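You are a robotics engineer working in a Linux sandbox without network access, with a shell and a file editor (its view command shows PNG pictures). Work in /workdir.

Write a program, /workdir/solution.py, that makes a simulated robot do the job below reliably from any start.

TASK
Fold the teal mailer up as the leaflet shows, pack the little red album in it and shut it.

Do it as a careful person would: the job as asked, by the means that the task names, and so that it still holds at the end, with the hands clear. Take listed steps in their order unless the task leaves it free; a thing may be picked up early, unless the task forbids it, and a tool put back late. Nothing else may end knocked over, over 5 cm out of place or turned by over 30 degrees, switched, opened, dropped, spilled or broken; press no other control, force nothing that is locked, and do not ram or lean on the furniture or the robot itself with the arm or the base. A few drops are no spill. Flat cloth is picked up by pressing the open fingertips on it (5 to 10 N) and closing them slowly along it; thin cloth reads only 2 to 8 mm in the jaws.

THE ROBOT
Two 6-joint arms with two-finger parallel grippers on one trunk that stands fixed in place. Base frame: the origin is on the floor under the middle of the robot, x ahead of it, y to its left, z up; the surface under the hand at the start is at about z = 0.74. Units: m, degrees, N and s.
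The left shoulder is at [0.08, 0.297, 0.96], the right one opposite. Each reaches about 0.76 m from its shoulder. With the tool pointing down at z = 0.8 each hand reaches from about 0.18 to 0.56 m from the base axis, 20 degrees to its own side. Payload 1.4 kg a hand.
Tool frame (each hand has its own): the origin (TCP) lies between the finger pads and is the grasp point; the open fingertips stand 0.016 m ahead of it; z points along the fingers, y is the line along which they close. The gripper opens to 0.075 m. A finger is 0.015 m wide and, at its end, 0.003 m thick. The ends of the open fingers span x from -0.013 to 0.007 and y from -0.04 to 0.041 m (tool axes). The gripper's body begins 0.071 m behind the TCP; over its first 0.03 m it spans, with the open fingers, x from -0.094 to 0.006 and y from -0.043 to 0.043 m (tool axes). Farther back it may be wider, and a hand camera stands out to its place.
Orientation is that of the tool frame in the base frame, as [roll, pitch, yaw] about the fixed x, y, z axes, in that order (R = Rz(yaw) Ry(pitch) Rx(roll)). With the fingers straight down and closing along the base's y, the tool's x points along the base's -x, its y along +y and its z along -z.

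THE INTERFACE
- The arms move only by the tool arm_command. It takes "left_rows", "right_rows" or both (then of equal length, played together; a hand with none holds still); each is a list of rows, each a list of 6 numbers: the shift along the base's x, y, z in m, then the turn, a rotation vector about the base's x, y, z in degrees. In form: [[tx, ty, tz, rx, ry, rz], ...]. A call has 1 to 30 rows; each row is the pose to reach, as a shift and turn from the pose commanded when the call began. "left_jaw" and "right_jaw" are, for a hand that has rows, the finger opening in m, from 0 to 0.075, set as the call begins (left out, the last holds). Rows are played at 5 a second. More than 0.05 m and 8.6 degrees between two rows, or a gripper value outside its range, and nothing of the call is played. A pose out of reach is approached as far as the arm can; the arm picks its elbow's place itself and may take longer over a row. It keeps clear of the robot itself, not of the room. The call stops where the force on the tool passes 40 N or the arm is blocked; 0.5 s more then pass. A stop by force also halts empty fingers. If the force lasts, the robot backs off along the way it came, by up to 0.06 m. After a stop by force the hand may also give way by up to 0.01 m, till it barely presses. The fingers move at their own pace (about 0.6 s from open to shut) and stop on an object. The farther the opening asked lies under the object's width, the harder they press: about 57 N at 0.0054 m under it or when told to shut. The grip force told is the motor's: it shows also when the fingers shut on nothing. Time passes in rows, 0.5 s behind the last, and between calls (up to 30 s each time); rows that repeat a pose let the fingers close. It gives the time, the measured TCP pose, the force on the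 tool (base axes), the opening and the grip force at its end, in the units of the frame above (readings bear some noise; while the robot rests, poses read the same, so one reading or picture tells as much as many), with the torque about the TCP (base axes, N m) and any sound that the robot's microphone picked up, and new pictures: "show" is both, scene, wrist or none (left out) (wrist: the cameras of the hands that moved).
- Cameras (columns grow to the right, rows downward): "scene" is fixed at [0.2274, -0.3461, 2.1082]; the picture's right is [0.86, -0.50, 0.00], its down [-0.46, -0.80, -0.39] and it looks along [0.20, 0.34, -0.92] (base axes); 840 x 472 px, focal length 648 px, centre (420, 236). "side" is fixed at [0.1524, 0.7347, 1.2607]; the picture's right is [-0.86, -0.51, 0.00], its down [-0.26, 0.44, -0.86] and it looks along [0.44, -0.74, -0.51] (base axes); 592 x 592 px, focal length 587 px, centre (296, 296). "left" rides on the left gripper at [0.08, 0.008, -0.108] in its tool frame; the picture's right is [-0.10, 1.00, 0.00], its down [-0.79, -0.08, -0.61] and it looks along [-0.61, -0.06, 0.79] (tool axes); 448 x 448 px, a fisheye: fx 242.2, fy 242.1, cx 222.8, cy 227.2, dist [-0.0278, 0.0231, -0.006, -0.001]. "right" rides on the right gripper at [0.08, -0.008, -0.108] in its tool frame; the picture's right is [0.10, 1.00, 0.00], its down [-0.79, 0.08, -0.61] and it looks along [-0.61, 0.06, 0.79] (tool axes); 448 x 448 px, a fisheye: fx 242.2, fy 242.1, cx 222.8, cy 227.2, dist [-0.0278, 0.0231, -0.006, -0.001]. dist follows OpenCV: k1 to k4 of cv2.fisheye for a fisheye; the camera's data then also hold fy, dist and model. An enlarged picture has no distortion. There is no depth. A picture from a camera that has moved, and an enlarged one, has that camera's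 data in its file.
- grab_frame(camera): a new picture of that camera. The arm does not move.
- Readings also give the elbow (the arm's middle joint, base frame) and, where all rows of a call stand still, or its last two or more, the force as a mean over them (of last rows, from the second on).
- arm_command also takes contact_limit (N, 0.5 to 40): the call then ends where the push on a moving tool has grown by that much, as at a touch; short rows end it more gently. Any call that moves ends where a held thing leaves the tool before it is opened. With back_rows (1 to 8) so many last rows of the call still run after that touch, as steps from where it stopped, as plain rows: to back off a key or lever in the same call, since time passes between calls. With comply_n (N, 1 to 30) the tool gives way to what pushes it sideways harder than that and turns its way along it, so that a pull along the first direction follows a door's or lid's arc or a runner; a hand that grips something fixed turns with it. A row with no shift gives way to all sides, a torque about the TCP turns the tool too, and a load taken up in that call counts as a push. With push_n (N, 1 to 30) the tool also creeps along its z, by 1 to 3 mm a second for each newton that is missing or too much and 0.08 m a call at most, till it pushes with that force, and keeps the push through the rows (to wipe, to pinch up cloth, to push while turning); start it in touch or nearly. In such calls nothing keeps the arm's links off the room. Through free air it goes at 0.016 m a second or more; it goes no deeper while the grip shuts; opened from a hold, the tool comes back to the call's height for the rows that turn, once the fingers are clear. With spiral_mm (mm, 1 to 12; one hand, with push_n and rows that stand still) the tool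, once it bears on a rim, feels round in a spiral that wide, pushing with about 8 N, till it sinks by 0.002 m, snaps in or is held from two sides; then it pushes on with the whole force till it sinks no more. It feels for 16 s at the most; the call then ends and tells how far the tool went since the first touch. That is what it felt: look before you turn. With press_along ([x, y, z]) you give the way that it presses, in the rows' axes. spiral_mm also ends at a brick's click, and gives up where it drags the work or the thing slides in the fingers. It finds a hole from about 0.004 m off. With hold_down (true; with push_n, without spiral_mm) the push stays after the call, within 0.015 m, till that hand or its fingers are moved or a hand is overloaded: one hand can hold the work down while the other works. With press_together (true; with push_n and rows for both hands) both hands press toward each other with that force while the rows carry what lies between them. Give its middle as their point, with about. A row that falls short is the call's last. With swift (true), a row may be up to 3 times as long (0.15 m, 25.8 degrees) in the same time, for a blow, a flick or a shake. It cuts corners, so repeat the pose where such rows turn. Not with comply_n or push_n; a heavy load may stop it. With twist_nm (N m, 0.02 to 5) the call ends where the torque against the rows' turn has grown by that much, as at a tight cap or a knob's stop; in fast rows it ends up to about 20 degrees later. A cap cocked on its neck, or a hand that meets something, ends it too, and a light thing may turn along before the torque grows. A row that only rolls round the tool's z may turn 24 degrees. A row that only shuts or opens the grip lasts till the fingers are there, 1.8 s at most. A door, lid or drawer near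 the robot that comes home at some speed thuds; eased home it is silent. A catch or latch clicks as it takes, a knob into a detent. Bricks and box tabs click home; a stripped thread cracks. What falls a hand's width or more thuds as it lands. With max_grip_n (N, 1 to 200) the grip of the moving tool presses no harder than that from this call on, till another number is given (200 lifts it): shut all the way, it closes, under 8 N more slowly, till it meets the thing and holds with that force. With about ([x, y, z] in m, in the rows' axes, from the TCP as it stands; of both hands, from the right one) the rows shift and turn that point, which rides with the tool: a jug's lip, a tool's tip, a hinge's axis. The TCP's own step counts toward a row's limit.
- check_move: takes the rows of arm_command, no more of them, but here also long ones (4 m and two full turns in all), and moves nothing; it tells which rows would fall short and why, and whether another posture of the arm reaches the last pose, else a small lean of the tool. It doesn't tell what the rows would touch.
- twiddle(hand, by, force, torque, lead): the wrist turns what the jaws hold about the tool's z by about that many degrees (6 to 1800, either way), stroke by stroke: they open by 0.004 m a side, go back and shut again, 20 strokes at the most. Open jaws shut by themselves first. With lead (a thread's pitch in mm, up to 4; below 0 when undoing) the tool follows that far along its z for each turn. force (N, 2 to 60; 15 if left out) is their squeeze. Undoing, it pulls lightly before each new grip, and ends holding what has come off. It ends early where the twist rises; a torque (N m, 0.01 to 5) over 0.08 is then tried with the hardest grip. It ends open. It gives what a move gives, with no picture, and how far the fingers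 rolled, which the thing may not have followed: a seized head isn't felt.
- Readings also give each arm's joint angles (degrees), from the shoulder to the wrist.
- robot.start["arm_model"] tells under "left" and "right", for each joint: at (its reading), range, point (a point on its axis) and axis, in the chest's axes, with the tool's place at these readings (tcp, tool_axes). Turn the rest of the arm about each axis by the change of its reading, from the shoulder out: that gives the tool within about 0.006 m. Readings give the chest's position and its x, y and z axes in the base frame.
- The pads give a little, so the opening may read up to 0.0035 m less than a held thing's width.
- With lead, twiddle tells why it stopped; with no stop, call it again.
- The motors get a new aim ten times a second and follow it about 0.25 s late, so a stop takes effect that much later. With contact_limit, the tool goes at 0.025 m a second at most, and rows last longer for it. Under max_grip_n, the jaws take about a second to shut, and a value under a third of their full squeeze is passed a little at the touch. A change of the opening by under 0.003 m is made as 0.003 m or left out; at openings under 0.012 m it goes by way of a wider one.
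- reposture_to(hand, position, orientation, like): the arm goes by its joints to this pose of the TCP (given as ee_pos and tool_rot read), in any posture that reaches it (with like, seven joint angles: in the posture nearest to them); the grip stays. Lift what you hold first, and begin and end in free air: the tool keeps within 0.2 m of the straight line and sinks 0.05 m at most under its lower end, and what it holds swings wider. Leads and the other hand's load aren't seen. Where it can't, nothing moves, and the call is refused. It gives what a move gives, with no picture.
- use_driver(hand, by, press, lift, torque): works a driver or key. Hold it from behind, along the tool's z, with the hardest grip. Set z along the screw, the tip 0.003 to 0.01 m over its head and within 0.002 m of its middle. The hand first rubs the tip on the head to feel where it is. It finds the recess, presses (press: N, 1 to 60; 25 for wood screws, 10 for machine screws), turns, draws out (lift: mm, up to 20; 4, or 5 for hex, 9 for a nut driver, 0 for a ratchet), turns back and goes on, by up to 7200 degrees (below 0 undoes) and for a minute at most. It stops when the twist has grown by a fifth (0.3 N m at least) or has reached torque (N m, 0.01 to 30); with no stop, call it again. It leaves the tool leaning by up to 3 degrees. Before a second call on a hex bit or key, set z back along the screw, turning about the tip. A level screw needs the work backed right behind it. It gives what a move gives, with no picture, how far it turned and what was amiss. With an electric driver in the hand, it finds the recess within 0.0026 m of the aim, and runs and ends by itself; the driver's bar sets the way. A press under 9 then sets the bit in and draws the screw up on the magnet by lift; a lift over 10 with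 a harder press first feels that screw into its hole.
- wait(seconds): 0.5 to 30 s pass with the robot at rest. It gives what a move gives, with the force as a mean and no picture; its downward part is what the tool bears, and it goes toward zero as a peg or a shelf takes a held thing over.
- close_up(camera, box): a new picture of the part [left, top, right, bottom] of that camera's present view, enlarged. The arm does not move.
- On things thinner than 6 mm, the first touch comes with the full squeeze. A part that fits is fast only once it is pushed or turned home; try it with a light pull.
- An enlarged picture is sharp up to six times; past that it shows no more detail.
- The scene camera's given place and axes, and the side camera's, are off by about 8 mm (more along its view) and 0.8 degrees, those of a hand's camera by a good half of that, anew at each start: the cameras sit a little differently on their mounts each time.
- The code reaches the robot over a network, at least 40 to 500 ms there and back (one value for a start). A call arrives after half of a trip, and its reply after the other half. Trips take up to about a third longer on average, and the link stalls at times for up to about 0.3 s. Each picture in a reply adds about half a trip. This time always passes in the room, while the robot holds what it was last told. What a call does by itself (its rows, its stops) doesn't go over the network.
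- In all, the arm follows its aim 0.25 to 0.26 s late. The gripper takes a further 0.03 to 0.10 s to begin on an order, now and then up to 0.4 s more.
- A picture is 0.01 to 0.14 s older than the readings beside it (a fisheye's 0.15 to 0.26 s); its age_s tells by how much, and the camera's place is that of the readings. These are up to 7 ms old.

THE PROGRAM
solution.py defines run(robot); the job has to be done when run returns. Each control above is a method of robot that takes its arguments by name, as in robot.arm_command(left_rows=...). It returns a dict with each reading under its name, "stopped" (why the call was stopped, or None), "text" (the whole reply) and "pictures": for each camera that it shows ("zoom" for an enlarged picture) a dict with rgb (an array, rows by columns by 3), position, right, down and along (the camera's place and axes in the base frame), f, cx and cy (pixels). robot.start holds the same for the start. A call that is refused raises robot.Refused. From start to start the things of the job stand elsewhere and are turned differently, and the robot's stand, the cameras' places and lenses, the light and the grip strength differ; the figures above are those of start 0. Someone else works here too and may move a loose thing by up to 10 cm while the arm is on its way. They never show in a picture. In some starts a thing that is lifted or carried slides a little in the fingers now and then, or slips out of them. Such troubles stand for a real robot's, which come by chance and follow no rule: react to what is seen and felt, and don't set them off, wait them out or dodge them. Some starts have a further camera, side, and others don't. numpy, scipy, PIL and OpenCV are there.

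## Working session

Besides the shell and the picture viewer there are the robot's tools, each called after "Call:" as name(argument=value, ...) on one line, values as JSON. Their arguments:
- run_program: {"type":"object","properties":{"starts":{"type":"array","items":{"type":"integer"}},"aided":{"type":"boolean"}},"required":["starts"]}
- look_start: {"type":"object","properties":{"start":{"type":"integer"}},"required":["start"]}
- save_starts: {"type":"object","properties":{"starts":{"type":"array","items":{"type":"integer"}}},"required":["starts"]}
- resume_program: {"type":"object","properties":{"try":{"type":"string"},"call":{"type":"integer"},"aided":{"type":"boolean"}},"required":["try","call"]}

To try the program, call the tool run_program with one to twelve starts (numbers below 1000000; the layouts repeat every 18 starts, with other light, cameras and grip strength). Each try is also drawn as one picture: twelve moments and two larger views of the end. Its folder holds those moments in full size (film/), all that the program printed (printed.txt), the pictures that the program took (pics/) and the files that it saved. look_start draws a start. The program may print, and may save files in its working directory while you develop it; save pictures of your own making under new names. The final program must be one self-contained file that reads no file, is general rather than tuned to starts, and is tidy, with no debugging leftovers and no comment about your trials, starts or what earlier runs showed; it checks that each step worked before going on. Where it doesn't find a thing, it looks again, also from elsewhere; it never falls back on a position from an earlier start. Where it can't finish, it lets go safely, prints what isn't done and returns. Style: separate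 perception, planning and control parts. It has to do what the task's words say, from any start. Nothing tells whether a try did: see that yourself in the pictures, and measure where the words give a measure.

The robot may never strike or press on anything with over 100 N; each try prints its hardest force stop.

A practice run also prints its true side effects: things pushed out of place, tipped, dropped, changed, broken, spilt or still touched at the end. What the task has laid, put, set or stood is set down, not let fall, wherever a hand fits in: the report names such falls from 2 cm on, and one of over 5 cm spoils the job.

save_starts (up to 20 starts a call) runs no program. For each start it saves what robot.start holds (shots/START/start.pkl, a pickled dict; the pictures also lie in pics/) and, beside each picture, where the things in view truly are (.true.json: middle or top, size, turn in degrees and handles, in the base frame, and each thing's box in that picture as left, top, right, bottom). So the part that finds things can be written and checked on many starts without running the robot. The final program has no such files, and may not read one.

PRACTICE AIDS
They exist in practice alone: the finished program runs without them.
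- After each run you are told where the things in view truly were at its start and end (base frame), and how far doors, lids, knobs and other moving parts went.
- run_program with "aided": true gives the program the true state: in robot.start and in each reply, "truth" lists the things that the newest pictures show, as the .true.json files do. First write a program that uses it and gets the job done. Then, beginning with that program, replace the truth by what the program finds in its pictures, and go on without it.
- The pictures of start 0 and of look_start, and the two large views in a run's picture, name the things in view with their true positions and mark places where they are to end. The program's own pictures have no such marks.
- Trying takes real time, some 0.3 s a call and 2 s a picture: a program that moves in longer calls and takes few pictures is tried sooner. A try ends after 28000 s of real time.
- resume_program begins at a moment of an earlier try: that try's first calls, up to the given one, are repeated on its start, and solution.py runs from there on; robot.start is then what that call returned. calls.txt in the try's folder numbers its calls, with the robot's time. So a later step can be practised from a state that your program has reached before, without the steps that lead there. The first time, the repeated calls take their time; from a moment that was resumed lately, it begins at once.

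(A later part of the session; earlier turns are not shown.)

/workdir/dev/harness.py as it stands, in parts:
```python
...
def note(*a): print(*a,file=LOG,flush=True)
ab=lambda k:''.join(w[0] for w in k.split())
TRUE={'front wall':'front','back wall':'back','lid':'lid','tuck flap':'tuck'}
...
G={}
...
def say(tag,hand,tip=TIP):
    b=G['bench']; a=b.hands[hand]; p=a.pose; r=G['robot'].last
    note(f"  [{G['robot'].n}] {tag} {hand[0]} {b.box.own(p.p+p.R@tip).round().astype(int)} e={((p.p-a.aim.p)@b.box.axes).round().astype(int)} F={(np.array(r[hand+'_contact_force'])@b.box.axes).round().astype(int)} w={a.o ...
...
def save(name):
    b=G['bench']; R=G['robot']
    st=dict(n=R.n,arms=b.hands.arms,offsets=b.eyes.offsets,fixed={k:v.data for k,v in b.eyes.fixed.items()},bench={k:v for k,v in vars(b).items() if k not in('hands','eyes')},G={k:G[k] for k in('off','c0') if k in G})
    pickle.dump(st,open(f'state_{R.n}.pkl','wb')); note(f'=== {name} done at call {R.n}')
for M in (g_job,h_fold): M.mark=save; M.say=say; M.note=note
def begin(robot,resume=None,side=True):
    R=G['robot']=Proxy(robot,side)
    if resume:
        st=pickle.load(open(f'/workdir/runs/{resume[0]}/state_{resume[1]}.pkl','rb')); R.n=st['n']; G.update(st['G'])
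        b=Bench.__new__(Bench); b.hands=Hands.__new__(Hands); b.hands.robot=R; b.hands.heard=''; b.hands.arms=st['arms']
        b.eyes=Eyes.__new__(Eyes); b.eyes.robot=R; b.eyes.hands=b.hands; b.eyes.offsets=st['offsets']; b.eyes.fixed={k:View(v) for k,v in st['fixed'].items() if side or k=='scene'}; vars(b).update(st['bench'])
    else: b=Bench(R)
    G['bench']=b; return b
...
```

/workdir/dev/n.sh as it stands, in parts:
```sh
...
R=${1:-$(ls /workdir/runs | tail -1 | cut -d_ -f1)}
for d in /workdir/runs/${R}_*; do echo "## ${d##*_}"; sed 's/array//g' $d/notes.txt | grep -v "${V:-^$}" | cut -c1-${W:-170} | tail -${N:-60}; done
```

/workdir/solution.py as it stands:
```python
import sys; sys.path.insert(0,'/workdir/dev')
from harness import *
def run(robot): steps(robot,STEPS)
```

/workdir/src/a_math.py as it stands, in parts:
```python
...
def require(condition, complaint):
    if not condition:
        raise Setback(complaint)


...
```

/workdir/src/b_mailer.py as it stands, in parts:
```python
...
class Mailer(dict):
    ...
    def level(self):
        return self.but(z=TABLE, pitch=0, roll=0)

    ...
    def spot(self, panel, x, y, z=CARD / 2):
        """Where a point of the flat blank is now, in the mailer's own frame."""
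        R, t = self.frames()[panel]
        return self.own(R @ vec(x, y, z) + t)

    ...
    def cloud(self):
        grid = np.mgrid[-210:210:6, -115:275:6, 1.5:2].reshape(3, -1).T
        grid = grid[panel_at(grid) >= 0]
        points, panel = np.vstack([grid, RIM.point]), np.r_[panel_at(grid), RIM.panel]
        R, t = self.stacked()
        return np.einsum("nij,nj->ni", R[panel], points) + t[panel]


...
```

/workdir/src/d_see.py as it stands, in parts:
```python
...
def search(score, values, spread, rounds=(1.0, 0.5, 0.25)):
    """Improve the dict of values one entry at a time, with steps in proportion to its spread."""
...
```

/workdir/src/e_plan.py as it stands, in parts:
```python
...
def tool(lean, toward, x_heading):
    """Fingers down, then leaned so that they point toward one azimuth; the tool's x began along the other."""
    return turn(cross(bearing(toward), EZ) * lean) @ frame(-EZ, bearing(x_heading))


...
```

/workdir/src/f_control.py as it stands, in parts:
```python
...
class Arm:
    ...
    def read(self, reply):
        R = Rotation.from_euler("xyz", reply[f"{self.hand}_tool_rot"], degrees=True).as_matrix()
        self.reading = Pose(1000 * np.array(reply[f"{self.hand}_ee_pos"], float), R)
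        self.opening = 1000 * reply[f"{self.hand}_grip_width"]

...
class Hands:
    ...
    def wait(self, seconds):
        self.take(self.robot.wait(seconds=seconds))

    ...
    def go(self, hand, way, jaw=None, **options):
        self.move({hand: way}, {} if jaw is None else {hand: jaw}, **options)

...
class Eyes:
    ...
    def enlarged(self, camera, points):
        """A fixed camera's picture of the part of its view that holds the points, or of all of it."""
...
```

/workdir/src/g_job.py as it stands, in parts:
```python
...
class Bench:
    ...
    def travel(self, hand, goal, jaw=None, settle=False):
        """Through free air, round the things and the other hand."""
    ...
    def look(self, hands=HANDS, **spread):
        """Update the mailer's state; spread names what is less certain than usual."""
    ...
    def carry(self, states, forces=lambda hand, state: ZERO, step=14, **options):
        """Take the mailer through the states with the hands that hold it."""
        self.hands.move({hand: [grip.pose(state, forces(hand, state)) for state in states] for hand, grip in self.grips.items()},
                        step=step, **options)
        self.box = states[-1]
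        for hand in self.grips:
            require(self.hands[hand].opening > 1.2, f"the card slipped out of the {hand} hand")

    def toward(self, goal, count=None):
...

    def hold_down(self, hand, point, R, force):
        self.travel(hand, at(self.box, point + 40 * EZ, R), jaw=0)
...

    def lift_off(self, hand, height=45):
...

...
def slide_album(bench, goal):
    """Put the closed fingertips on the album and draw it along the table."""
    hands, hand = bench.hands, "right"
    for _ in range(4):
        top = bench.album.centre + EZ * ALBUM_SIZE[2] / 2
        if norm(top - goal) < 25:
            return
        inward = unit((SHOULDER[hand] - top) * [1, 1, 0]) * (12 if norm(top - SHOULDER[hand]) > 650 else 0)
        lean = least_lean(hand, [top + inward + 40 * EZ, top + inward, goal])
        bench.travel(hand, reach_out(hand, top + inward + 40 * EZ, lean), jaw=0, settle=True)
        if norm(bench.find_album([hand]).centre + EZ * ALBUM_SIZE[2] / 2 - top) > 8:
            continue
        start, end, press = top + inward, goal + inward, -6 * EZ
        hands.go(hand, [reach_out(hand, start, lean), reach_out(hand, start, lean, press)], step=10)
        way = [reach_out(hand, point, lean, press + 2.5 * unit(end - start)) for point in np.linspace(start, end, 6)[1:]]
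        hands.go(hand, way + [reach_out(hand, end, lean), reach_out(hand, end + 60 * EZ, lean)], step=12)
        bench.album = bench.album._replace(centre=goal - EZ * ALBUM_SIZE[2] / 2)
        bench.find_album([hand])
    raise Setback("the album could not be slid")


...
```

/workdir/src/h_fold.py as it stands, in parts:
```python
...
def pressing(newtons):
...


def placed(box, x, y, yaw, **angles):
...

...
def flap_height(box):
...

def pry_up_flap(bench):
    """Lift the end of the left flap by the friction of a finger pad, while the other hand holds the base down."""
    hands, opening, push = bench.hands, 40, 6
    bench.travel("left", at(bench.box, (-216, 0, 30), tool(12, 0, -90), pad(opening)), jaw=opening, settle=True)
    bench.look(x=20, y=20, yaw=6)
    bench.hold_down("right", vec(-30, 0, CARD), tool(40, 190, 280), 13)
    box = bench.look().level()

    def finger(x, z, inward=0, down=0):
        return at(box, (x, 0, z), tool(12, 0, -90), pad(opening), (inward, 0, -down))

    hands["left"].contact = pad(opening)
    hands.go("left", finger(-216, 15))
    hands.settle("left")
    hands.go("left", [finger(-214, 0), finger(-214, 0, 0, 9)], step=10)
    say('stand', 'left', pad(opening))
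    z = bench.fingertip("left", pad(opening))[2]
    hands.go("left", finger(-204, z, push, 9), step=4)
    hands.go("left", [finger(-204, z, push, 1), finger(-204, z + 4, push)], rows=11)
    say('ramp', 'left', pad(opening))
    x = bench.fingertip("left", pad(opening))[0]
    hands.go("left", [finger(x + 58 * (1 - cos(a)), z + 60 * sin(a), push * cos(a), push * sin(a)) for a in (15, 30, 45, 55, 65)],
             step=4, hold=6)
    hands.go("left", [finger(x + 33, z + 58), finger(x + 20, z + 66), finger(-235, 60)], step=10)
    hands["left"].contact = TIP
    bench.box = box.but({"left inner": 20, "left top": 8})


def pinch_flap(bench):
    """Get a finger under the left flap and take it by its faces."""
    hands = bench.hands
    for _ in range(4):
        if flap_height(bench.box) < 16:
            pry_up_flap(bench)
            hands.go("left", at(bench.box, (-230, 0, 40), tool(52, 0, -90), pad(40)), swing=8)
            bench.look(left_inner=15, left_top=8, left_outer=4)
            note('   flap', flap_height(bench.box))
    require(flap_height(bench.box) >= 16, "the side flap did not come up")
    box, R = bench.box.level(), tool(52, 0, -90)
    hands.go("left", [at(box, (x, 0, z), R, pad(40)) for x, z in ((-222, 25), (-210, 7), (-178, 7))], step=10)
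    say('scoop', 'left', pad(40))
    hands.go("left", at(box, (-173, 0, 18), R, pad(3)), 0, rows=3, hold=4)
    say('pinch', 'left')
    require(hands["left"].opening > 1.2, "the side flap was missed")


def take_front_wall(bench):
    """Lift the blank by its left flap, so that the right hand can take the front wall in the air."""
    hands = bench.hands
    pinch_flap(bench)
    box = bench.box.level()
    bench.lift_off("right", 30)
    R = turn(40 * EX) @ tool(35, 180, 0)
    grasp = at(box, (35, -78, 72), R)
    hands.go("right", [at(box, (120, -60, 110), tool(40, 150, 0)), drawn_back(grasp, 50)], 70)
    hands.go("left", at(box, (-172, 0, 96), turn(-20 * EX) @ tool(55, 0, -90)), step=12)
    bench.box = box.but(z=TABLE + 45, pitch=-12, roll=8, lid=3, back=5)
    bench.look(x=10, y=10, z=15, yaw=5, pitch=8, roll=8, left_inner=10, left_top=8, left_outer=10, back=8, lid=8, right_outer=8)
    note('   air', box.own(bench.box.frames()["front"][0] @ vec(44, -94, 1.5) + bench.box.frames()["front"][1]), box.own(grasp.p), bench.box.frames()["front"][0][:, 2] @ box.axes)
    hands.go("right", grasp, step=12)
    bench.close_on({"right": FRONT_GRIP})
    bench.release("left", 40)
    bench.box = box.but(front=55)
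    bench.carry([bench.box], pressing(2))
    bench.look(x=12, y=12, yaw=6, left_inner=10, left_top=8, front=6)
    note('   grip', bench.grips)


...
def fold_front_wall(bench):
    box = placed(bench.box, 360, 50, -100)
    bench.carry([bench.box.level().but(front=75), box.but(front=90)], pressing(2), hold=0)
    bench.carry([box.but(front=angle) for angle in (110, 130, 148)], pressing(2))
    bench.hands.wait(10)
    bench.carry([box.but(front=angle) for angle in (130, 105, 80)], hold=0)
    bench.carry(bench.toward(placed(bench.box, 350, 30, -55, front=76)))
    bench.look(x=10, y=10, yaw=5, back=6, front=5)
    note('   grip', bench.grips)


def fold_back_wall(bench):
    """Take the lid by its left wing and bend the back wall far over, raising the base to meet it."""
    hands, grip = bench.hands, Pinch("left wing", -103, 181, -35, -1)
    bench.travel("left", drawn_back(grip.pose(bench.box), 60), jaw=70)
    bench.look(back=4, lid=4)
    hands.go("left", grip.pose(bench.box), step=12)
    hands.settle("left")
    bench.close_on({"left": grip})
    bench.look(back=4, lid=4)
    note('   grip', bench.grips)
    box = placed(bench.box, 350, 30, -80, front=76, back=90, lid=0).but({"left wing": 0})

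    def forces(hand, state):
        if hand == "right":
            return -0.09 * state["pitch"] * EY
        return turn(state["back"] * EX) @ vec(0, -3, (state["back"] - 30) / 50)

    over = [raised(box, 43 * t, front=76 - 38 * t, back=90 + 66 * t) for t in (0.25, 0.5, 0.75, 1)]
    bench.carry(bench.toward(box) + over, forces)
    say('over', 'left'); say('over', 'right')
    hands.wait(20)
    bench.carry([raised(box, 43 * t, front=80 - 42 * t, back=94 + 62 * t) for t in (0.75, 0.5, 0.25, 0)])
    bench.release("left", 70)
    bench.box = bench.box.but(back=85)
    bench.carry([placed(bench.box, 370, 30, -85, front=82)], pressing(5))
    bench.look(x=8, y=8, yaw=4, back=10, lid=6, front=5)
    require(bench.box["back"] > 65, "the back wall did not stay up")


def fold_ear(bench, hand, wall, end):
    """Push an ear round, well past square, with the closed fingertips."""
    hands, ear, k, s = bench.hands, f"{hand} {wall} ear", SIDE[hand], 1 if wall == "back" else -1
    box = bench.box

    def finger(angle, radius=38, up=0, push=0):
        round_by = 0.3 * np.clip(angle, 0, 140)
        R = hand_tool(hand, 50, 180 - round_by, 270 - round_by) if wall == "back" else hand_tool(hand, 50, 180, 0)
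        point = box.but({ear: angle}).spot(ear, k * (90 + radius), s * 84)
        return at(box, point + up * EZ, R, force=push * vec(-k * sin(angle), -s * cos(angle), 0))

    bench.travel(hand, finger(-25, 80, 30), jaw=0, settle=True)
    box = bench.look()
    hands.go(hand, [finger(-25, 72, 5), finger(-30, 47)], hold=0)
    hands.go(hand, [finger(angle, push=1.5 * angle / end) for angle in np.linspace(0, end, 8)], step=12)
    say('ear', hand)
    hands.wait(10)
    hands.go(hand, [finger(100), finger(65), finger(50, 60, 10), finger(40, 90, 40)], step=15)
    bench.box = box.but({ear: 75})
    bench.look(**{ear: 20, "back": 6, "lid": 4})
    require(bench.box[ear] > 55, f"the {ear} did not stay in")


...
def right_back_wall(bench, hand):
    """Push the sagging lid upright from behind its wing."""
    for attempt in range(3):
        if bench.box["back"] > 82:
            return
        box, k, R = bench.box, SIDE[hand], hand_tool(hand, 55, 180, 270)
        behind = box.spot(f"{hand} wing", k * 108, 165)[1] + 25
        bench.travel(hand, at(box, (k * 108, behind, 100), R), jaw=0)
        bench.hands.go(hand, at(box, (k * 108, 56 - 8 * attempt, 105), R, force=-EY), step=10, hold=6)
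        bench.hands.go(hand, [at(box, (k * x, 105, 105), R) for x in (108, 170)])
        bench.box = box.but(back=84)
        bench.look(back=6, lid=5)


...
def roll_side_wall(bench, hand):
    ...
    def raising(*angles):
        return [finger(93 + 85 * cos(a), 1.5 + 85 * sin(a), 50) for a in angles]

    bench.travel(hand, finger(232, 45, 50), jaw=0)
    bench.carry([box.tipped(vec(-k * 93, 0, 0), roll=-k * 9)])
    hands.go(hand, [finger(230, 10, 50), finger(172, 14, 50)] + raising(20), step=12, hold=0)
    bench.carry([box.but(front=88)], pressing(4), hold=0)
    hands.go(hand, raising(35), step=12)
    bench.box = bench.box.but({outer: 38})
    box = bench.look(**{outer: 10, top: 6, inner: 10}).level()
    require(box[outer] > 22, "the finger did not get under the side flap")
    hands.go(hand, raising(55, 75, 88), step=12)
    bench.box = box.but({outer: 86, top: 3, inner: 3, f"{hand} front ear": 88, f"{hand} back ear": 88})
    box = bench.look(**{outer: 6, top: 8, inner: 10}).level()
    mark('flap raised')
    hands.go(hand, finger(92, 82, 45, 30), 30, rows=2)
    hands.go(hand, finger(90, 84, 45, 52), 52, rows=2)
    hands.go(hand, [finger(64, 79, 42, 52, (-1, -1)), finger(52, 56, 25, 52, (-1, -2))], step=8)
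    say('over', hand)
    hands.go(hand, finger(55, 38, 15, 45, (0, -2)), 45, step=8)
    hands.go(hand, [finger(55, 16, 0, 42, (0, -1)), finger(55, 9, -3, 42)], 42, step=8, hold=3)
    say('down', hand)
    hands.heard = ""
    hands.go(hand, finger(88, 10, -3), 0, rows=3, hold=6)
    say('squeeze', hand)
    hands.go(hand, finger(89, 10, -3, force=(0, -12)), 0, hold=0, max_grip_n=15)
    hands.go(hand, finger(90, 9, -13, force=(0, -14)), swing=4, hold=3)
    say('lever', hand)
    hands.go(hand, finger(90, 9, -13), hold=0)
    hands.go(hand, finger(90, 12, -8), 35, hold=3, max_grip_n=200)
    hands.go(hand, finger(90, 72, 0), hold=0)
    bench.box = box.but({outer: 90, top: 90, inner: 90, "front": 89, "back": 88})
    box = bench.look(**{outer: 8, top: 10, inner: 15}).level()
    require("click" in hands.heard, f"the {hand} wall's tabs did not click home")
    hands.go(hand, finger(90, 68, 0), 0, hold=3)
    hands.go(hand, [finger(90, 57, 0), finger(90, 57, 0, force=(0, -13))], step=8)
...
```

```bash
cd /workdir; cat > dev/n.py <<'E'
#!/usr/bin/env python3
"""n.py [run] [from-step] : compact notes; only looks that are off, and the last of each step"""
import sys,glob,re,os
a=sys.argv[1:]; run=a[0] if a and a[0]!='-' else sorted(os.listdir('/workdir/runs'))[-1][:3]; frm=a[1] if len(a)>1 else None; ALL=os.environ.get('ALL'); only=os.environ.get('S')
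for d in sorted(glob.glob(f'/workdir/runs/{run}_*')):
    if only and d.split('start')[-1] not in only.split(','): continue
    print('##',d.split('_')[-1]); L=open(d+'/notes.txt').read().replace('array','').replace('np.float64','').split('\n')[:-1]
    if frm:
        k=[i for i,l in enumerate(L) if l.startswith('=== '+frm)]
        L=L[k[0]+1:] if k else (L if not any('calib' in l for l in L) else L[-3:])
    for i,l in enumerate(L):
        nxt=L[i+1] if i+1<len(L) else '==='
        if '] look' in l:
            errs=[abs(int(x)) for x in re.findall(r'\(([+-]\d+)\)',re.sub(r' [lr][ti]=\S+','',l))]; m=re.search(r'dxy=\[\s*(-?\d+)\s+(-?\d+)\]',l)
            bad=max(errs,default=0)>=6 or (m and max(abs(int(m[1])),abs(int(m[2])))>=3)
            if not(ALL or bad or nxt.startswith(('===','SETB'))): continue
            l=re.sub(r'dxy=\[\s*-?[01]\s+-?[01]\] ?','',l); l=re.sub(r'dyaw=-?[01] ','',l); l=re.sub(r' [zpr]-?[01](?= )','',l); l=re.sub(r'tilt=[01] ?','',l); l=re.sub(r' [lr][fb]e=-?\d(?= |$)','',l); l=l.replace(' look','')
        if l.startswith('==='): l=l.replace(' done at call','')
        if os.environ.get('V') and re.search(os.environ['V'],l): continue
        print(re.sub(r'\[ +','[',re.sub(r' +',' ',l)).strip()[:int(os.environ.get('W',170))])
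E
chmod +x dev/n.py
python - <<'E'
import re
p='/workdir/src/g_job.py'; s=open(p).read()
s=s.replace("+ EZ * ALBUM_SIZE[2] / 2 - top) > 8:","+ EZ * ALBUM_SIZE[2] / 2 - top) > 20:")
open(p,'w').write(s)
p='/workdir/src/h_fold.py'; s=open(p).read()
s=s.replace('''bench.box = box.but({"left inner": 20, "left top": 8})''','''bench.box = box.but({"left top": 15})''')
s=s.replace('''    for _ in range(4):
        if flap_height(bench.box) < 16:
            pry_up_flap(bench)''','''    for push in (6, 6, 7, 7, 8, 8):
        if flap_height(bench.box) < 14:
            pry_up_flap(bench, push)''')
s=s.replace("def pry_up_flap(bench):","def pry_up_flap(bench, push):").replace("hands, opening, push = bench.hands, 40, 6","hands, opening = bench.hands, 40")
s=s.replace("bench.look(left_inner=15, left_top=8, left_outer=4)","bench.look(left_top=12)")
s=s.replace('require(flap_height(bench.box) >= 16,','require(flap_height(bench.box) >= 14,')
s=s.replace("((-222, 25), (-210, 7), (-178, 7))","((-222, 25), (-214, 5), (-200, 5), (-178, 6))")
s=s.replace("left_inner=10, left_top=8, left_outer=10, back=8","left_top=10, left_outer=10, back=8")
s=s.replace("bench.look(x=12, y=12, yaw=6, left_inner=10, left_top=8, front=6)","bench.look(x=12, y=12, yaw=6, left_top=8, front=6)")
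s=s.replace('''    box = placed(bench.box, 360, 50, -100)
    bench.carry([bench.box.level().but(front=75), box.but(front=90)], pressing(2), hold=0)
    bench.carry([box.but(front=angle) for angle in (110, 130, 148)], pressing(2))
    bench.hands.wait(10)
    bench.carry([box.but(front=angle) for angle in (130, 105, 80)], hold=0)
    bench.carry(bench.toward(placed(bench.box, 350, 30, -55, front=76)))
    bench.look(x=10, y=10, yaw=5, back=6, front=5)
''','''    bench.carry([bench.box.level().but(front=75), placed(bench.box, 360, 50, -100, front=90)], pressing(2))
    box = bench.look(x=8, y=8, yaw=4, front=5).level()
    bench.hold_down("left", vec(-65, 20, CARD), tool(35, 0, 90), 12)
    bench.carry([box.but(front=angle) for angle in (110, 128, 142)], pressing(2))
    peek('front over')
    bench.hands.wait(15)
    bench.carry([box.but(front=angle) for angle in (130, 105, 78)], hold=0)
    bench.lift_off("left", 80)
    bench.carry(bench.toward(placed(bench.box, 350, 30, -55, front=76)))
    bench.look(x=10, y=10, yaw=5, pitch=3, back=8, front=5)
''')
s=s.replace('''        behind = box.spot(f"{hand} wing", k * 108, 165)[1] + 25
        bench.travel(hand, at(box, (k * 108, behind, 100), R), jaw=0)
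        bench.hands.go(hand, at(box, (k * 108, 56 - 8 * attempt, 105), R, force=-EY), step=10, hold=6)
        bench.hands.go(hand, [at(box, (k * x, 105, 105), R) for x in (108, 170)])
        bench.box = box.but(back=84)
        bench.look(back=6, lid=5)''','''        _, y, z = box.spot(f"{hand} wing", k * 108, 170)
        bench.travel(hand, at(box, (k * 165, y + 30, z - 10), R), jaw=0)
        peek('beside')
        bench.hands.go(hand, at(box, (k * 106, y + 30, z - 10), R), hold=0)
        peek('behind')
        bench.hands.go(hand, at(box, (k * 106, 54 - 6 * attempt, 108), R, force=-EY), step=10, hold=10)
        say('nudge', hand); peek('nudged')
        bench.hands.go(hand, [at(box, (k * x, 110, 105), R) for x in (106, 170)], step=12)
        bench.box = box.but(back=78)
        bench.look(back=12)''')
s=s.replace('if bench.box["back"] > 82:','if bench.box["back"] > 78:')
s=s.replace('''bench.look(**{ear: 20, "back": 6, "lid": 4})''','''bench.look(**{ear: 20, "back": 10})''')
s=s.replace('''    bench.box = bench.box.but({outer: 38})
    box = bench.look(**{outer: 10, top: 6, inner: 10}).level()
    require(box[outer] > 22, "the finger did not get under the side flap")''','''    bench.box = bench.box.but({outer: 23, top: box[top] + 12, inner: 6})
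    box = bench.look(**{outer: 10, top: 10}).level()
    require(box[outer] > 12, "the finger did not get under the side flap")''')
s=s.replace('''box.but({outer: 86, top: 3, inner: 3, f"{hand} front ear": 88, f"{hand} back ear": 88})
    box = bench.look(**{outer: 6, top: 8, inner: 10}).level()''','''box.but({outer: 76, f"{hand} front ear": 88, f"{hand} back ear": 88})
    box = bench.look(**{outer: 8, top: 8}).level()''')
s=s.replace("say('over', hand)","say('over', hand); peek('over')").replace("say('down', hand)","say('down', hand); peek('down')").replace("say('lever', hand)","say('lever', hand); peek('lever')")
s=s.replace("say('over', 'left'); say('over', 'right')","peek('back over')")
s=s.replace("    note('   grip', bench.grips)\n","    grips()\n")
open(p,'w').write(s)
p='/workdir/dev/harness.py'; s=open(p).read()
s=s.replace("for M in (g_job,h_fold): M.mark=save; M.say=say; M.note=note",'''def peek(tag):
    b=G['bench']; R=G['robot']; n=R.n; b.eyes.enlarged('scene',b.box.cloud()); T=R.truth; m=T.get('teal mailer')
    note(f'  [{R.n}] peek {tag}:',f"tilt={m['tilt']}" if m and m['tilt']>1 else '',*[f"{ab(TRUE[k])}={v['now']:.0f}" for k,v in T.items() if k in TRUE and v['n']>n and abs(v['now'])>4 and not (TRUE[k] in b.locked and abs(v['now']-90)<3)])
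def grips(): note('   grips',*[f'{h[0]}:{g.x:.0f},{g.y:.0f},{g.heading:.0f}' for h,g in G['bench'].grips.items()])
for M in (g_job,h_fold): M.mark=save; M.say=say; M.note=note; M.peek=peek; M.grips=grips''')
open(p,'w').write(s)
E
python dev/dry.py 14 1 | grep -v "roll_side" | tail
```

```text
call 149: joint -57  fold_front_wall:114
call 152: joint -57  fold_front_wall:117
call 153: joint -57  fold_front_wall:118
call 154: joint -57  fold_front_wall:119
call 159: trunk 2 joint -47  fold_back_wall:127
call 166: {'l:lw': 0} fold_back_wall:131
call 174: {'r:f': 3, 'r:rfe': 0} fold_back_wall:145
call 177: {'r:f': 0} fold_back_wall:148
call 247: {'r:f': 1} hold_left_wall:264
calls 326 32s
```

```bash
cd /workdir; sed -i 's/vec(-65, 20, CARD), tool(35, 0, 90), 12/vec(-65, 10, CARD), tool(35, 0, -90), 12/' src/h_fold.py; python dev/dry.py 14 1 | grep -v "roll_side" | tail
```

```text
=== roll_right_wall done at call 324
call 135: trunk 12  crease_back_wall:104
call 136: trunk 12  crease_back_wall:105
call 164: {'l:lw': 0} fold_back_wall:131
call 172: {'r:f': 3, 'r:rfe': 0} fold_back_wall:145
call 175: {'r:f': 0} fold_back_wall:148
call 245: {'r:f': 1} hold_left_wall:264
calls 324 29s
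```

Call:
run_program(starts=[3,15,9], aided=true)

```text
start 3: the program ran to its end; ended at 484 s after 284 calls; force stops 0; side effects: swap box front is still touched; picture: runs/084_start3/film.png
truly, at the start (base frame, m): teal mailer middle [0.402, 0.168, 0.741], turned -118.0 degrees; little red album middle [0.428, -0.156, 0.751], turned 89.0 degrees; teal mailer inside top [0.405, 0.166, 0.743], turned -118.0 degrees; teal mailer front wall middle [0.327, 0.208, 0.741], turned to 0.0 degrees (shut 90.0, open 0.0); teal mailer right inner wall middle [0.316, 0.01, 0.741], turned to 0.0 degrees (shut 90.0, open 0.0); teal mailer left front ear middle [0.383, 0.31, 0.741], turned to -0.0 degrees (shut 90.0, open 0.0); teal mailer right wall top middle [0.33, 0.036, 0.741], turned to 0.0 degrees (shut 90.0, open 0.0); teal mailer left outer wall middle [0.459, 0.273, 0.741], turned to -0.0 degrees (shut 90.0, open 0.0); teal mailer right outer wall middle [0.344, 0.062, 0.741], turned to -0.0 degrees (shut 90.0, open 0.0); teal mailer left wall top middle [0.473, 0.3, 0.741], turned to 0.0 degrees (shut 90.0, open 0.0); teal mailer right front ear middle [0.272, 0.106, 0.741], turned to -0.0 degrees (shut 90.0, open 0.0); teal mailer back wall middle [0.477, 0.127, 0.741], turned to -0.0 degrees (shut 90.0, open 0.0); teal mailer left inner wall middle [0.487, 0.325, 0.741], turned to 0.0 degrees (shut 90.0, open 0.0); teal mailer right back ear middle [0.42, 0.026, 0.741], turned to 0.0 degrees (shut 90.0, open 0.0); teal mailer left back ear middle [0.531, 0.23, 0.741], turned to 0.0 degrees (shut 90.0, open 0.0); teal mailer right lid wing middle [0.504, -0.003, 0.741], turned to 0.0 degrees (shut 90.0, open 0.0)
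truly, at the end (base frame, m): teal mailer middle [0.378, 0.044, 0.743], turned -85.0 degrees; little red album middle [0.617, -0.168, 0.751], turned 82.0 degrees; teal mailer inside top [0.382, 0.045, 0.744], turned -85.0 degrees; teal mailer left inner wall middle [0.369, 0.146, 0.804], turned to 63.8 degrees (shut 90.0, open 0.0); teal mailer front wall middle [0.318, 0.039, 0.769], turned to 86.7 degrees (shut 90.0, open 0.0); teal mailer left wall top middle [0.367, 0.169, 0.789], turned to 38.3 degrees (shut 90.0, open 0.0); teal mailer left front ear middle [0.336, 0.131, 0.77], turned to 87.9 degrees (shut 90.0, open 0.0); teal mailer right front ear middle [0.328, -0.077, 0.766], turned to -1.0 degrees (shut 90.0, open 0.0); teal mailer left outer wall middle [0.369, 0.153, 0.765], turned to 52.0 degrees (shut 90.0, open 0.0); teal mailer left back ear middle [0.408, 0.137, 0.773], turned to 88.7 degrees (shut 90.0, open 0.0); teal mailer right outer wall middle [0.389, -0.075, 0.742], turned to 1.2 degrees (shut 90.0, open 0.0); teal mailer left lid wing middle [0.447, 0.151, 0.854], turned to 1.4 degrees (shut 90.0, open 0.0); teal mailer right wall top middle [0.392, -0.105, 0.742], turned to 1.2 degrees (shut 90.0, open 0.0); teal mailer lid middle [0.456, 0.05, 0.851], turned to 0.4 degrees (shut 90.0, open 0.0); teal mailer back wall middle [0.442, 0.05, 0.769], turned to 79.8 degrees (shut 90.0, open 0.0); teal mailer right back ear middle [0.452, -0.066, 0.766], turned to -1.0 degrees (shut 90.0, open 0.0)
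truly, parts that move: teal mailer front wall turns from 90 (shut) to 0 (open) degrees: 0 at the start, 0 to 141.1 on the way, 86.7 at the end; teal mailer right inner wall turns from 90 (shut) to 0 (open) degrees: 0 at the start, 0 to 0.7 on the way, 0.6 at the end; teal mailer left front ear turns from 90 (shut) to 0 (open) degrees: -0 at the start, -13.5 to 147.6 on the way, 87.9 at the end; teal mailer right wall top turns from 90 (shut) to 0 (open) degrees: 0 at the start, 0 to 5 on the way, 1.2 at the end; teal mailer left outer wall turns from 90 (shut) to 0 (open) degrees: -0 at the start, -0.1 to 90.5 on the way, 52 at the end; teal mailer right outer wall turns from 90 (shut) to 0 (open) degrees: -0 at the start, -0.7 to 2.3 on the way, 1.2 at the end; teal mailer left wall top turns from 90 (shut) to 0 (open) degrees: 0 at the start, 0 to 70.5 on the way, 38.3 at the end; teal mailer right front ear turns from 90 (shut) to 0 (open) degrees: -0 at the start, -13.5 to -0 on the way, -1 at the end

start 15: the program ran to its end; ended at 591 s after 309 calls; force stops 0; side effects: swap box front is still touched; picture: runs/084_start15/film.png
truly, at the start (base frame, m): teal mailer middle [0.268, 0.124, 0.741], turned -29.0 degrees; little red album middle [0.551, -0.06, 0.751], turned 160.0 degrees; teal mailer inside top [0.27, 0.128, 0.743], turned -29.0 degrees; teal mailer back wall middle [0.309, 0.2, 0.741], turned to -0.0 degrees (shut 90.0, open 0.0); teal mailer lid middle [0.349, 0.273, 0.741], turned to -0.0 degrees (shut 90.0, open 0.0); teal mailer right lid wing middle [0.439, 0.226, 0.741], turned to 0.0 degrees (shut 90.0, open 0.0); teal mailer left lid wing middle [0.261, 0.323, 0.741], turned to 0.0 degrees (shut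 90.0, open 0.0); teal mailer right back ear middle [0.41, 0.143, 0.741], turned to 0.0 degrees (shut 90.0, open 0.0); teal mailer left back ear middle [0.207, 0.254, 0.741], turned to 0.0 degrees (shut 90.0, open 0.0); teal mailer tuck flap middle [0.388, 0.343, 0.741], turned to -0.0 degrees (shut 90.0, open 0.0); teal mailer right outer wall middle [0.373, 0.067, 0.741], turned to -0.0 degrees (shut 90.0, open 0.0); teal mailer left outer wall middle [0.163, 0.182, 0.741], turned to -0.0 degrees (shut 90.0, open 0.0); teal mailer right wall top middle [0.4, 0.053, 0.741], turned to 0.0 degrees (shut 90.0, open 0.0); teal mailer left wall top middle [0.137, 0.196, 0.741], turned to 0.0 degrees (shut 90.0, open 0.0); teal mailer front wall middle [0.227, 0.05, 0.741], turned to 0.0 degrees (shut 90.0, open 0.0); teal mailer right inner wall middle [0.425, 0.038, 0.741], turned to 0.0 degrees (shut 90.0, open 0.0)
truly, at the end (base frame, m): teal mailer middle [0.378, 0.03, 0.741], turned -86.0 degrees; little red album middle [0.604, -0.183, 0.751], turned 152.0 degrees; teal mailer inside top [0.382, 0.031, 0.743], turned -86.0 degrees; teal mailer left inner wall middle [0.371, 0.132, 0.8], turned to 68.0 degrees (shut 90.0, open 0.0); teal mailer front wall middle [0.317, 0.027, 0.768], turned to 87.5 degrees (shut 90.0, open 0.0); teal mailer left wall top middle [0.37, 0.156, 0.787], turned to 36.8 degrees (shut 90.0, open 0.0); teal mailer right front ear middle [0.324, -0.089, 0.767], turned to -0.9 degrees (shut 90.0, open 0.0); teal mailer left front ear middle [0.338, 0.12, 0.768], turned to 85.8 degrees (shut 90.0, open 0.0); teal mailer left outer wall middle [0.371, 0.14, 0.763], turned to 52.0 degrees (shut 90.0, open 0.0); teal mailer left back ear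 middle [0.41, 0.124, 0.771], turned to 87.8 degrees (shut 90.0, open 0.0); teal mailer right outer wall middle [0.385, -0.089, 0.742], turned to 0.7 degrees (shut 90.0, open 0.0); teal mailer left lid wing middle [0.45, 0.137, 0.852], turned to 1.4 degrees (shut 90.0, open 0.0); teal mailer right wall top middle [0.387, -0.119, 0.742], turned to 1.2 degrees (shut 90.0, open 0.0); teal mailer lid middle [0.456, 0.035, 0.85], turned to 0.2 degrees (shut 90.0, open 0.0); teal mailer back wall middle [0.441, 0.034, 0.768], turned to 79.5 degrees (shut 90.0, open 0.0); teal mailer right back ear middle [0.449, -0.081, 0.766], turned to -1.0 degrees (shut 90.0, open 0.0)
truly, parts that move: teal mailer back wall turns from 90 (shut) to 0 (open) degrees: -0 at the start, -0 to 92.3 on the way, 79.5 at the end; teal mailer lid turns from 90 (shut) to 0 (open) degrees: -0 at the start, -0.5 to 8.8 on the way, 0.2 at the end; teal mailer right lid wing turns from 90 (shut) to 0 (open) degrees: 0 at the start, 0 to 1.3 on the way, 1.1 at the end; teal mailer left lid wing turns from 90 (shut) to 0 (open) degrees: 0 at the start, -2.9 to 3.1 on the way, 1.4 at the end; teal mailer right back ear turns from 90 (shut) to 0 (open) degrees: 0 at the start, -1.2 to 2.3 on the way, -1 at the end; teal mailer left back ear turns from 90 (shut) to 0 (open) degrees: 0 at the start, -3.6 to 154.3 on the way, 87.8 at the end; teal mailer tuck flap turns from 90 (shut) to 0 (open) degrees: -0 at the start, -0 to 1.3 on the way, 1.1 at the end; teal mailer right outer wall turns from 90 (shut) to 0 (open) degrees: -0 at the start, -0.6 to 2.5 on the way, 0.7 at the end

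start 9: the program ran to its end; ended at 518 s after 300 calls; force stops 0; side effects: swap box front is still touched; picture: runs/084_start9/film.png
truly, at the start (base frame, m): teal mailer middle [0.33, 0.177, 0.741], turned -89.0 degrees; little red album middle [0.377, -0.146, 0.751], turned 106.0 degrees; teal mailer inside top [0.334, 0.177, 0.743], turned -89.0 degrees; teal mailer left outer wall middle [0.328, 0.297, 0.741], turned to -0.0 degrees (shut 90.0, open 0.0); teal mailer right inner wall middle [0.334, -0.003, 0.741], turned to 0.0 degrees (shut 90.0, open 0.0); teal mailer left front ear middle [0.244, 0.291, 0.741], turned to -0.0 degrees (shut 90.0, open 0.0); teal mailer left wall top middle [0.327, 0.326, 0.741], turned to 0.0 degrees (shut 90.0, open 0.0); teal mailer right wall top middle [0.333, 0.027, 0.741], turned to 0.0 degrees (shut 90.0, open 0.0); teal mailer right front ear middle [0.249, 0.059, 0.741], turned to -0.0 degrees (shut 90.0, open 0.0); teal mailer left inner wall middle [0.326, 0.356, 0.741], turned to 0.0 degrees (shut 90.0, open 0.0); teal mailer front wall middle [0.245, 0.175, 0.741], turned to 0.0 degrees (shut 90.0, open 0.0); teal mailer right outer wall middle [0.333, 0.057, 0.741], turned to -0.0 degrees (shut 90.0, open 0.0); teal mailer left back ear middle [0.412, 0.294, 0.741], turned to 0.0 degrees (shut 90.0, open 0.0); teal mailer back wall middle [0.416, 0.178, 0.741], turned to -0.0 degrees (shut 90.0, open 0.0); teal mailer right back ear middle [0.417, 0.063, 0.741], turned to 0.0 degrees (shut 90.0, open 0.0); teal mailer left lid wing middle [0.499, 0.281, 0.741], turned to 0.0 degrees (shut 90.0, open 0.0)
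truly, at the end (base frame, m): teal mailer middle [0.372, 0.026, 0.741], turned -87.0 degrees; little red album middle [0.604, -0.183, 0.751], turned 95.0 degrees; teal mailer inside top [0.376, 0.026, 0.743], turned -87.0 degrees; teal mailer left inner wall middle [0.367, 0.129, 0.801], turned to 65.5 degrees (shut 90.0, open 0.0); teal mailer front wall middle [0.312, 0.023, 0.768], turned to 87.8 degrees (shut 90.0, open 0.0); teal mailer right front ear middle [0.317, -0.093, 0.767], turned to -1.0 degrees (shut 90.0, open 0.0); teal mailer left wall top middle [0.366, 0.152, 0.787], turned to 36.7 degrees (shut 90.0, open 0.0); teal mailer left front ear middle [0.333, 0.116, 0.768], turned to 85.1 degrees (shut 90.0, open 0.0); teal mailer left outer wall middle [0.366, 0.136, 0.762], turned to 51.8 degrees (shut 90.0, open 0.0); teal mailer left back ear middle [0.405, 0.119, 0.771], turned to 88.2 degrees (shut 90.0, open 0.0); teal mailer right outer wall middle [0.378, -0.094, 0.742], turned to 0.9 degrees (shut 90.0, open 0.0); teal mailer left lid wing middle [0.444, 0.131, 0.852], turned to 1.4 degrees (shut 90.0, open 0.0); teal mailer right wall top middle [0.379, -0.124, 0.742], turned to 1.3 degrees (shut 90.0, open 0.0); teal mailer lid middle [0.45, 0.03, 0.85], turned to 0.9 degrees (shut 90.0, open 0.0); teal mailer back wall middle [0.436, 0.029, 0.768], turned to 79.7 degrees (shut 90.0, open 0.0); teal mailer right back ear middle [0.442, -0.086, 0.766], turned to -1.0 degrees (shut 90.0, open 0.0)
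truly, parts that move: teal mailer left outer wall turns from 90 (shut) to 0 (open) degrees: -0 at the start, -0.1 to 90.5 on the way, 51.8 at the end; teal mailer right inner wall turns from 90 (shut) to 0 (open) degrees: 0 at the start, 0 to 0.7 on the way, 0.6 at the end; teal mailer left front ear turns from 90 (shut) to 0 (open) degrees: -0 at the start, -12.1 to 140.6 on the way, 85.1 at the end; teal mailer left wall top turns from 90 (shut) to 0 (open) degrees: 0 at the start, 0 to 72 on the way, 36.7 at the end; teal mailer right wall top turns from 90 (shut) to 0 (open) degrees: 0 at the start, 0 to 4.6 on the way, 1.3 at the end; teal mailer right front ear turns from 90 (shut) to 0 (open) degrees: -0 at the start, -12.1 to -0 on the way, -1 at the end; teal mailer left inner wall turns from 90 (shut) to 0 (open) degrees: 0 at the start, -1.5 to 112.8 on the way, 65.5 at the end; teal mailer front wall turns from 90 (shut) to 0 (open) degrees: 0 at the start, 0 to 140.4 on the way, 87.8 at the end
```

```bash
cd /workdir; V='stand\|ramp' ; V='stand|ramp|scoop|pinch l|air' dev/n.py - lay_out
```

```text
## start15
flap 8.383735894832999
flap 20.888412678936362
grips r:52,-96,120
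=== take_front_wall 178
[187] swing r [46 -84 -5] e=[3 -3 -15] F=[2 -1 -5] w=2.4
[195] [371 46] -83 n955 | b=32 lo=5 lt=17(+3) f=48
=== crease_back_wall 195
[204] peek front over: b=32 lt=17 f=140 lfe=-12 rfe=-12
grips r:52,-95,121
=== fold_front_wall 212
grips r:52,-94,120 l:-103,180,-35
[228] peek back over: tilt=30 l=7 lt=17 f=53
[237] [366 32] -84 n868 | b=79 lt=17(+3) f=82
=== fold_back_wall 237
[246] ear l [-64 -34 30] e=[2 -2 0] F=[-1 1 2] w=0.0
[260] ear l [-57 51 36] e=[1 7 5] F=[-1 -1 3] w=0.0
[266] [371 30] -86 n996 | b=64 lbe=92 lt=16(+3) f=82 lfe=86
=== fold_left_ears 266
[268] peek beside: b=64 lbe=92 lt=16 f=82 lfe=86
[270] peek behind: b=64 lbe=92 f=82 lfe=86
[271] nudge l [-108 52 107] e=[-2 -2 -1] F=[-1 3 0] w=0.0
[272] peek nudged: tilt=5 b=92 lbe=92 lt=16 f=88 lfe=86
[291] [378 29] -87 n877 | b=79 lbe=92 lo=74 lt=27 f=88 li=6 lfe=88
=== flap raised 291
[294] over l [-71 -7 48] e=[4 1 2] F=[-1 -2 3] w=52.0
[295] peek over: b=80 lbe=98 lo=90 lt=71 f=88 li=18 lfe=90
[297] down l [-74 -5 14] e=[2 7 4] F=[-1 -2 2] w=42.4
[298] peek down: b=81 lbe=91 lo=89 lt=68 f=88 li=72 lfe=89
[299] squeeze l [-88 -7 12] e=[-1 5 2] F=[-1 0 -2] w=8.6
[301] lever l [-92 -10 8] e=[-2 2 -1] F=[-6 3 15] w=15.6
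[302] peek lever: b=83 lbe=90 lo=90 lt=64 f=88 li=116 lfe=90
[309] [378 32] -86 n661 | b=80 lbe=88(+3) lo=52 lt=37(+52) f=88 li=68(+22) lfe=86
SETBACK roll_left_wall the left wall's tabs did not click home at call 309
## start3
flap 15.010973913084657
grips r:49,-81,123
=== take_front_wall 151
[160] swing r [41 -68 -4] e=[3 -3 -7] F=[3 -1 -5] w=2.2
[168] [374 46] -84 n702 | f=48 lt=17(+3) b=37
=== crease_back_wall 168
[177] peek front over: f=141 lfe=-12 lt=17 rfe=-12 b=35
grips r:49,-79,123
=== fold_front_wall 185
grips r:49,-77,123 l:-103,177,-35
[200] peek back over: tilt=32 f=52 lt=17 b=136 l=9
[209] [364 32] -84 n795 | dxy=[2 0] f=83 lt=17(+4) b=79
=== fold_back_wall 209
[219] ear l [-64 -36 32] e=[3 -3 2] F=[-1 2 -2] w=0.0
[235] ear l [-57 50 34] e=[1 6 4] F=[-1 -1 1] w=0.0
[241] [368 31] -86 n812 | f=83 lfe=88 lt=17(+3) b=66 lbe=90
=== fold_left_ears 241
[243] peek beside: f=83 lfe=88 lt=17 b=66 lbe=90
[245] peek behind: f=83 lfe=88 b=66 lbe=90
[246] nudge l [-106 53 108] e=[0 -1 0] F=[0 3 0] w=0.0
[247] peek nudged: tilt=5 f=89 lfe=88 lt=17 b=92 lbe=90
[266] [376 32] -87 n716 | dxy=[3 0] f=87 lfe=88 lo=75 lt=28 b=79 li=6 lbe=90
=== flap raised 266
[269] over l [-71 -7 50] e=[4 1 4] F=[-1 -2 2] w=52.0
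[270] peek over: f=88 lfe=91 lo=90 lt=70 b=80 li=16 lbe=97
[272] down l [-74 -5 15] e=[2 7 4] F=[-2 -1 3] w=42.5
[273] peek down: f=88 lfe=90 lo=90 lt=70 b=82 li=70 lbe=94
[274] squeeze l [-88 -7 14] e=[0 5 3] F=[-2 0 -1] w=8.6
[276] lever l [-93 -8 11] e=[-3 4 2] F=[-5 0 16] w=16.0
[277] peek lever: f=87 lfe=90 lo=90 lt=70 b=83 li=110 lbe=90
[284] [376 38] -86 n622 | dxy=[3 1] f=87 lfe=88 lo=52 lt=38(+48) b=80 li=64(+28) lbe=89
SETBACK roll_left_wall the left wall's tabs did not click home at call 284
## start9
flap 11.22994163546019
flap 22.37572657578098
grips r:50,-85,124
=== take_front_wall 169
[178] swing r [43 -73 -6] e=[4 -4 -11] F=[3 -2 -4] w=2.1
[186] [372 48] -85 n708 | lt=20(+4) f=48 b=35
=== crease_back_wall 186
[195] peek front over: lfe=-12 lt=20 rfe=-12 f=140 b=35
grips r:50,-81,123
=== fold_front_wall 203
grips r:50,-80,124 l:-102,180,-35
[216] peek back over: tilt=32 lt=20 f=52 b=137 l=9
[225] [367 30] -85 n700 | lt=20(+6) f=83 b=79
=== fold_back_wall 225
[235] ear l [-66 -34 32] e=[1 -1 3] F=[-1 2 -2] w=0.0
[251] ear l [-55 54 37] e=[2 10 6] F=[0 -2 1] w=0.0
[257] [370 30] -86 n735 | lfe=83 lt=20(+5) f=84 lbe=92 b=63
=== fold_left_ears 257
[259] peek beside: lfe=83 lt=20 f=84 lbe=92 b=63
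[261] peek behind: lfe=83 f=84 lbe=92 b=63
[262] nudge l [-106 55 111] e=[0 1 3] F=[-1 3 -1] w=0.0
[263] peek nudged: tilt=4 lfe=83 lt=20 f=88 lbe=92 b=92
[282] [376 31] -87 n732 | dxy=[-2 1] lo=70 lfe=87 lt=36 li=7 f=88 lbe=91 b=79
=== flap raised 282
[285] over l [-70 -4 52] e=[5 4 5] F=[-1 -2 2] w=52.2
[286] peek over: lo=90 lfe=90 lt=66 li=13 f=88 lbe=96 b=80
[288] down l [-75 -3 17] e=[1 9 6] F=[-2 -1 2] w=40.9
[289] peek down: lo=90 lfe=90 lt=67 li=75 f=88 lbe=93 b=81
[290] squeeze l [-88 -5 16] e=[-1 6 5] F=[-1 0 0] w=8.6
[292] lever l [-92 -6 15] e=[-3 6 5] F=[-7 2 16] w=15.2
[293] peek lever: lo=90 lfe=90 lt=68 li=112 f=88 lbe=90 b=83
[300] [375 31] -87 n639 | lo=52 lfe=85 lt=37(+52) li=66(+24) f=88 lbe=88 b=80
SETBACK roll_left_wall the left wall's tabs did not click home at call 300
```

```bash
cd /workdir; for r in 043 044 045 046 047 048; do echo "# $r"; grep -h -A1 "over \|down \|squeeze \|lever \|top \|click" runs/${r}_*/notes.txt | grep -v '^--' | sed 's/ rfe=-12//; s/  */ /g; s/\. / /g' | cut -c1-130 | tail -12; done | head -70; grep -h -i click runs/04[3-9]*/printed.txt runs/04[3-9]*/calls.txt | head
```

```text
# 043
[135] over l [-72.7 -13.7 45.3] e=[ 3 -1 -1.] F=[-1 -2 3.] w=52.0 
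 bw=82 fw=86 lbe=94 lfe=90 liw=14 llw=2 low=90 lwt=73 [0 0 1.] 0 0
[138] down l [-75.5 -13.9 31.7] e=[ 1 -0 -1.] F=[-2 -2 3.] w=45.1 
 bw=83 fw=86 lbe=95 lfe=90 liw=33 llw=2 low=90 lwt=83 [0 1 1.] 0 0
[141] down l [-80.9 -13.5 25.3] e=[-0 1 0.] F=[-2 -1 3.] w=33.1 
 bw=86 fw=86 lbe=90 lfe=90 liw=44 llw=2 low=90 lwt=95 [0 1 1.] 0 0
[147] squeeze l [-88 -13.6 25.1] e=[2 2 5.] F=[-3 -1 11.] w=17.9 
 bw=85 fw=86 lbe=89 lfe=89 liw=70 low=89 lwt=92 [0 1 1.] 0 0
=== squeeze at call 149
 bw=85 fw=86 lbe=89 lfe=89 liw=61 low=88 lwt=90 [0 1 1.] 0 0
# 044
# 045
# 046
[150] down l [-93.6 -14.4 8.7] e=[-5 -2 -1.] F=[ 0 2 13.] w=9.2 
 gf 17.6 lam -3.3 T [-0.03 -0.01 -0.19]
 ! 152 ['heard: click, click']
[152] -12 l [-95.5 -15.6 8.8] e=[-6 -3 -0.] F=[-5 0 18.] w=14.7 
# 047
[161] top l [-91.8 -14.5 55.3] e=[-2 -4 -2.] F=[ 1 -0 20.] w=0.0 
 bw=88 fw=86 lfe=90 liw=88 low=90 lwt=93 [0 0 1.] 0 0
# 048
[197] down r [ 72.1 -10.3 34.6] e=[-4 -0 2.] F=[ 1 -1 3.] w=45.1 
 bw=88 fw=88 lbe=90 lfe=90 liw=88 low=90 lwt=92 rbe=90 rfe=90 riw=13 row=90 rwt=99 [-4 -0 2.] 0 0
[200] down r [73.5 -6.7 17.4] e=[-2 6 7.] F=[ 2 -2 4.] w=42.3 
 bw=88 fw=88 lbe=90 lfe=90 liw=88 low=90 lwt=92 rbe=90 rfe=90 riw=41 row=90 rwt=100 [-4 -0 2.] 0 0
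[202] squeeze r [87.3 -5.5 17.9] e=[-1 6 8.] F=[1 2 2.] w=8.7 
 bw=88 fw=88 lbe=90 lfe=90 liw=88 low=90 lwt=92 rbe=90 rfe=90 riw=106 row=90 rwt=74 [-6 0 2.] 0 0
 ! 205 ['heard: click, click']
[205] lever r [89.8 -7.7 15.9] e=[0 4 7.] F=[ 5 -0 18.] w=14.5 
 bw=89 fw=89 lbe=90 lfe=90 liw=88 low=90 lwt=92 rbe=90 rfe=90 riw=98 row=90 rwt=81 [-3 -0 2.] 0 0
=== clicked at call 208
[211] top r [ 92.2 -15.9 55.5] e=[ 2 -6 -1.] F=[ 0 -2 17.] w=0.0 
 fw=89 lbe=90 lfe=90 liw=88 low=90 lwt=92 rbe=90 rfe=90 riw=93 row=90 rwt=86 [-1 -1 2.] -1 0
```

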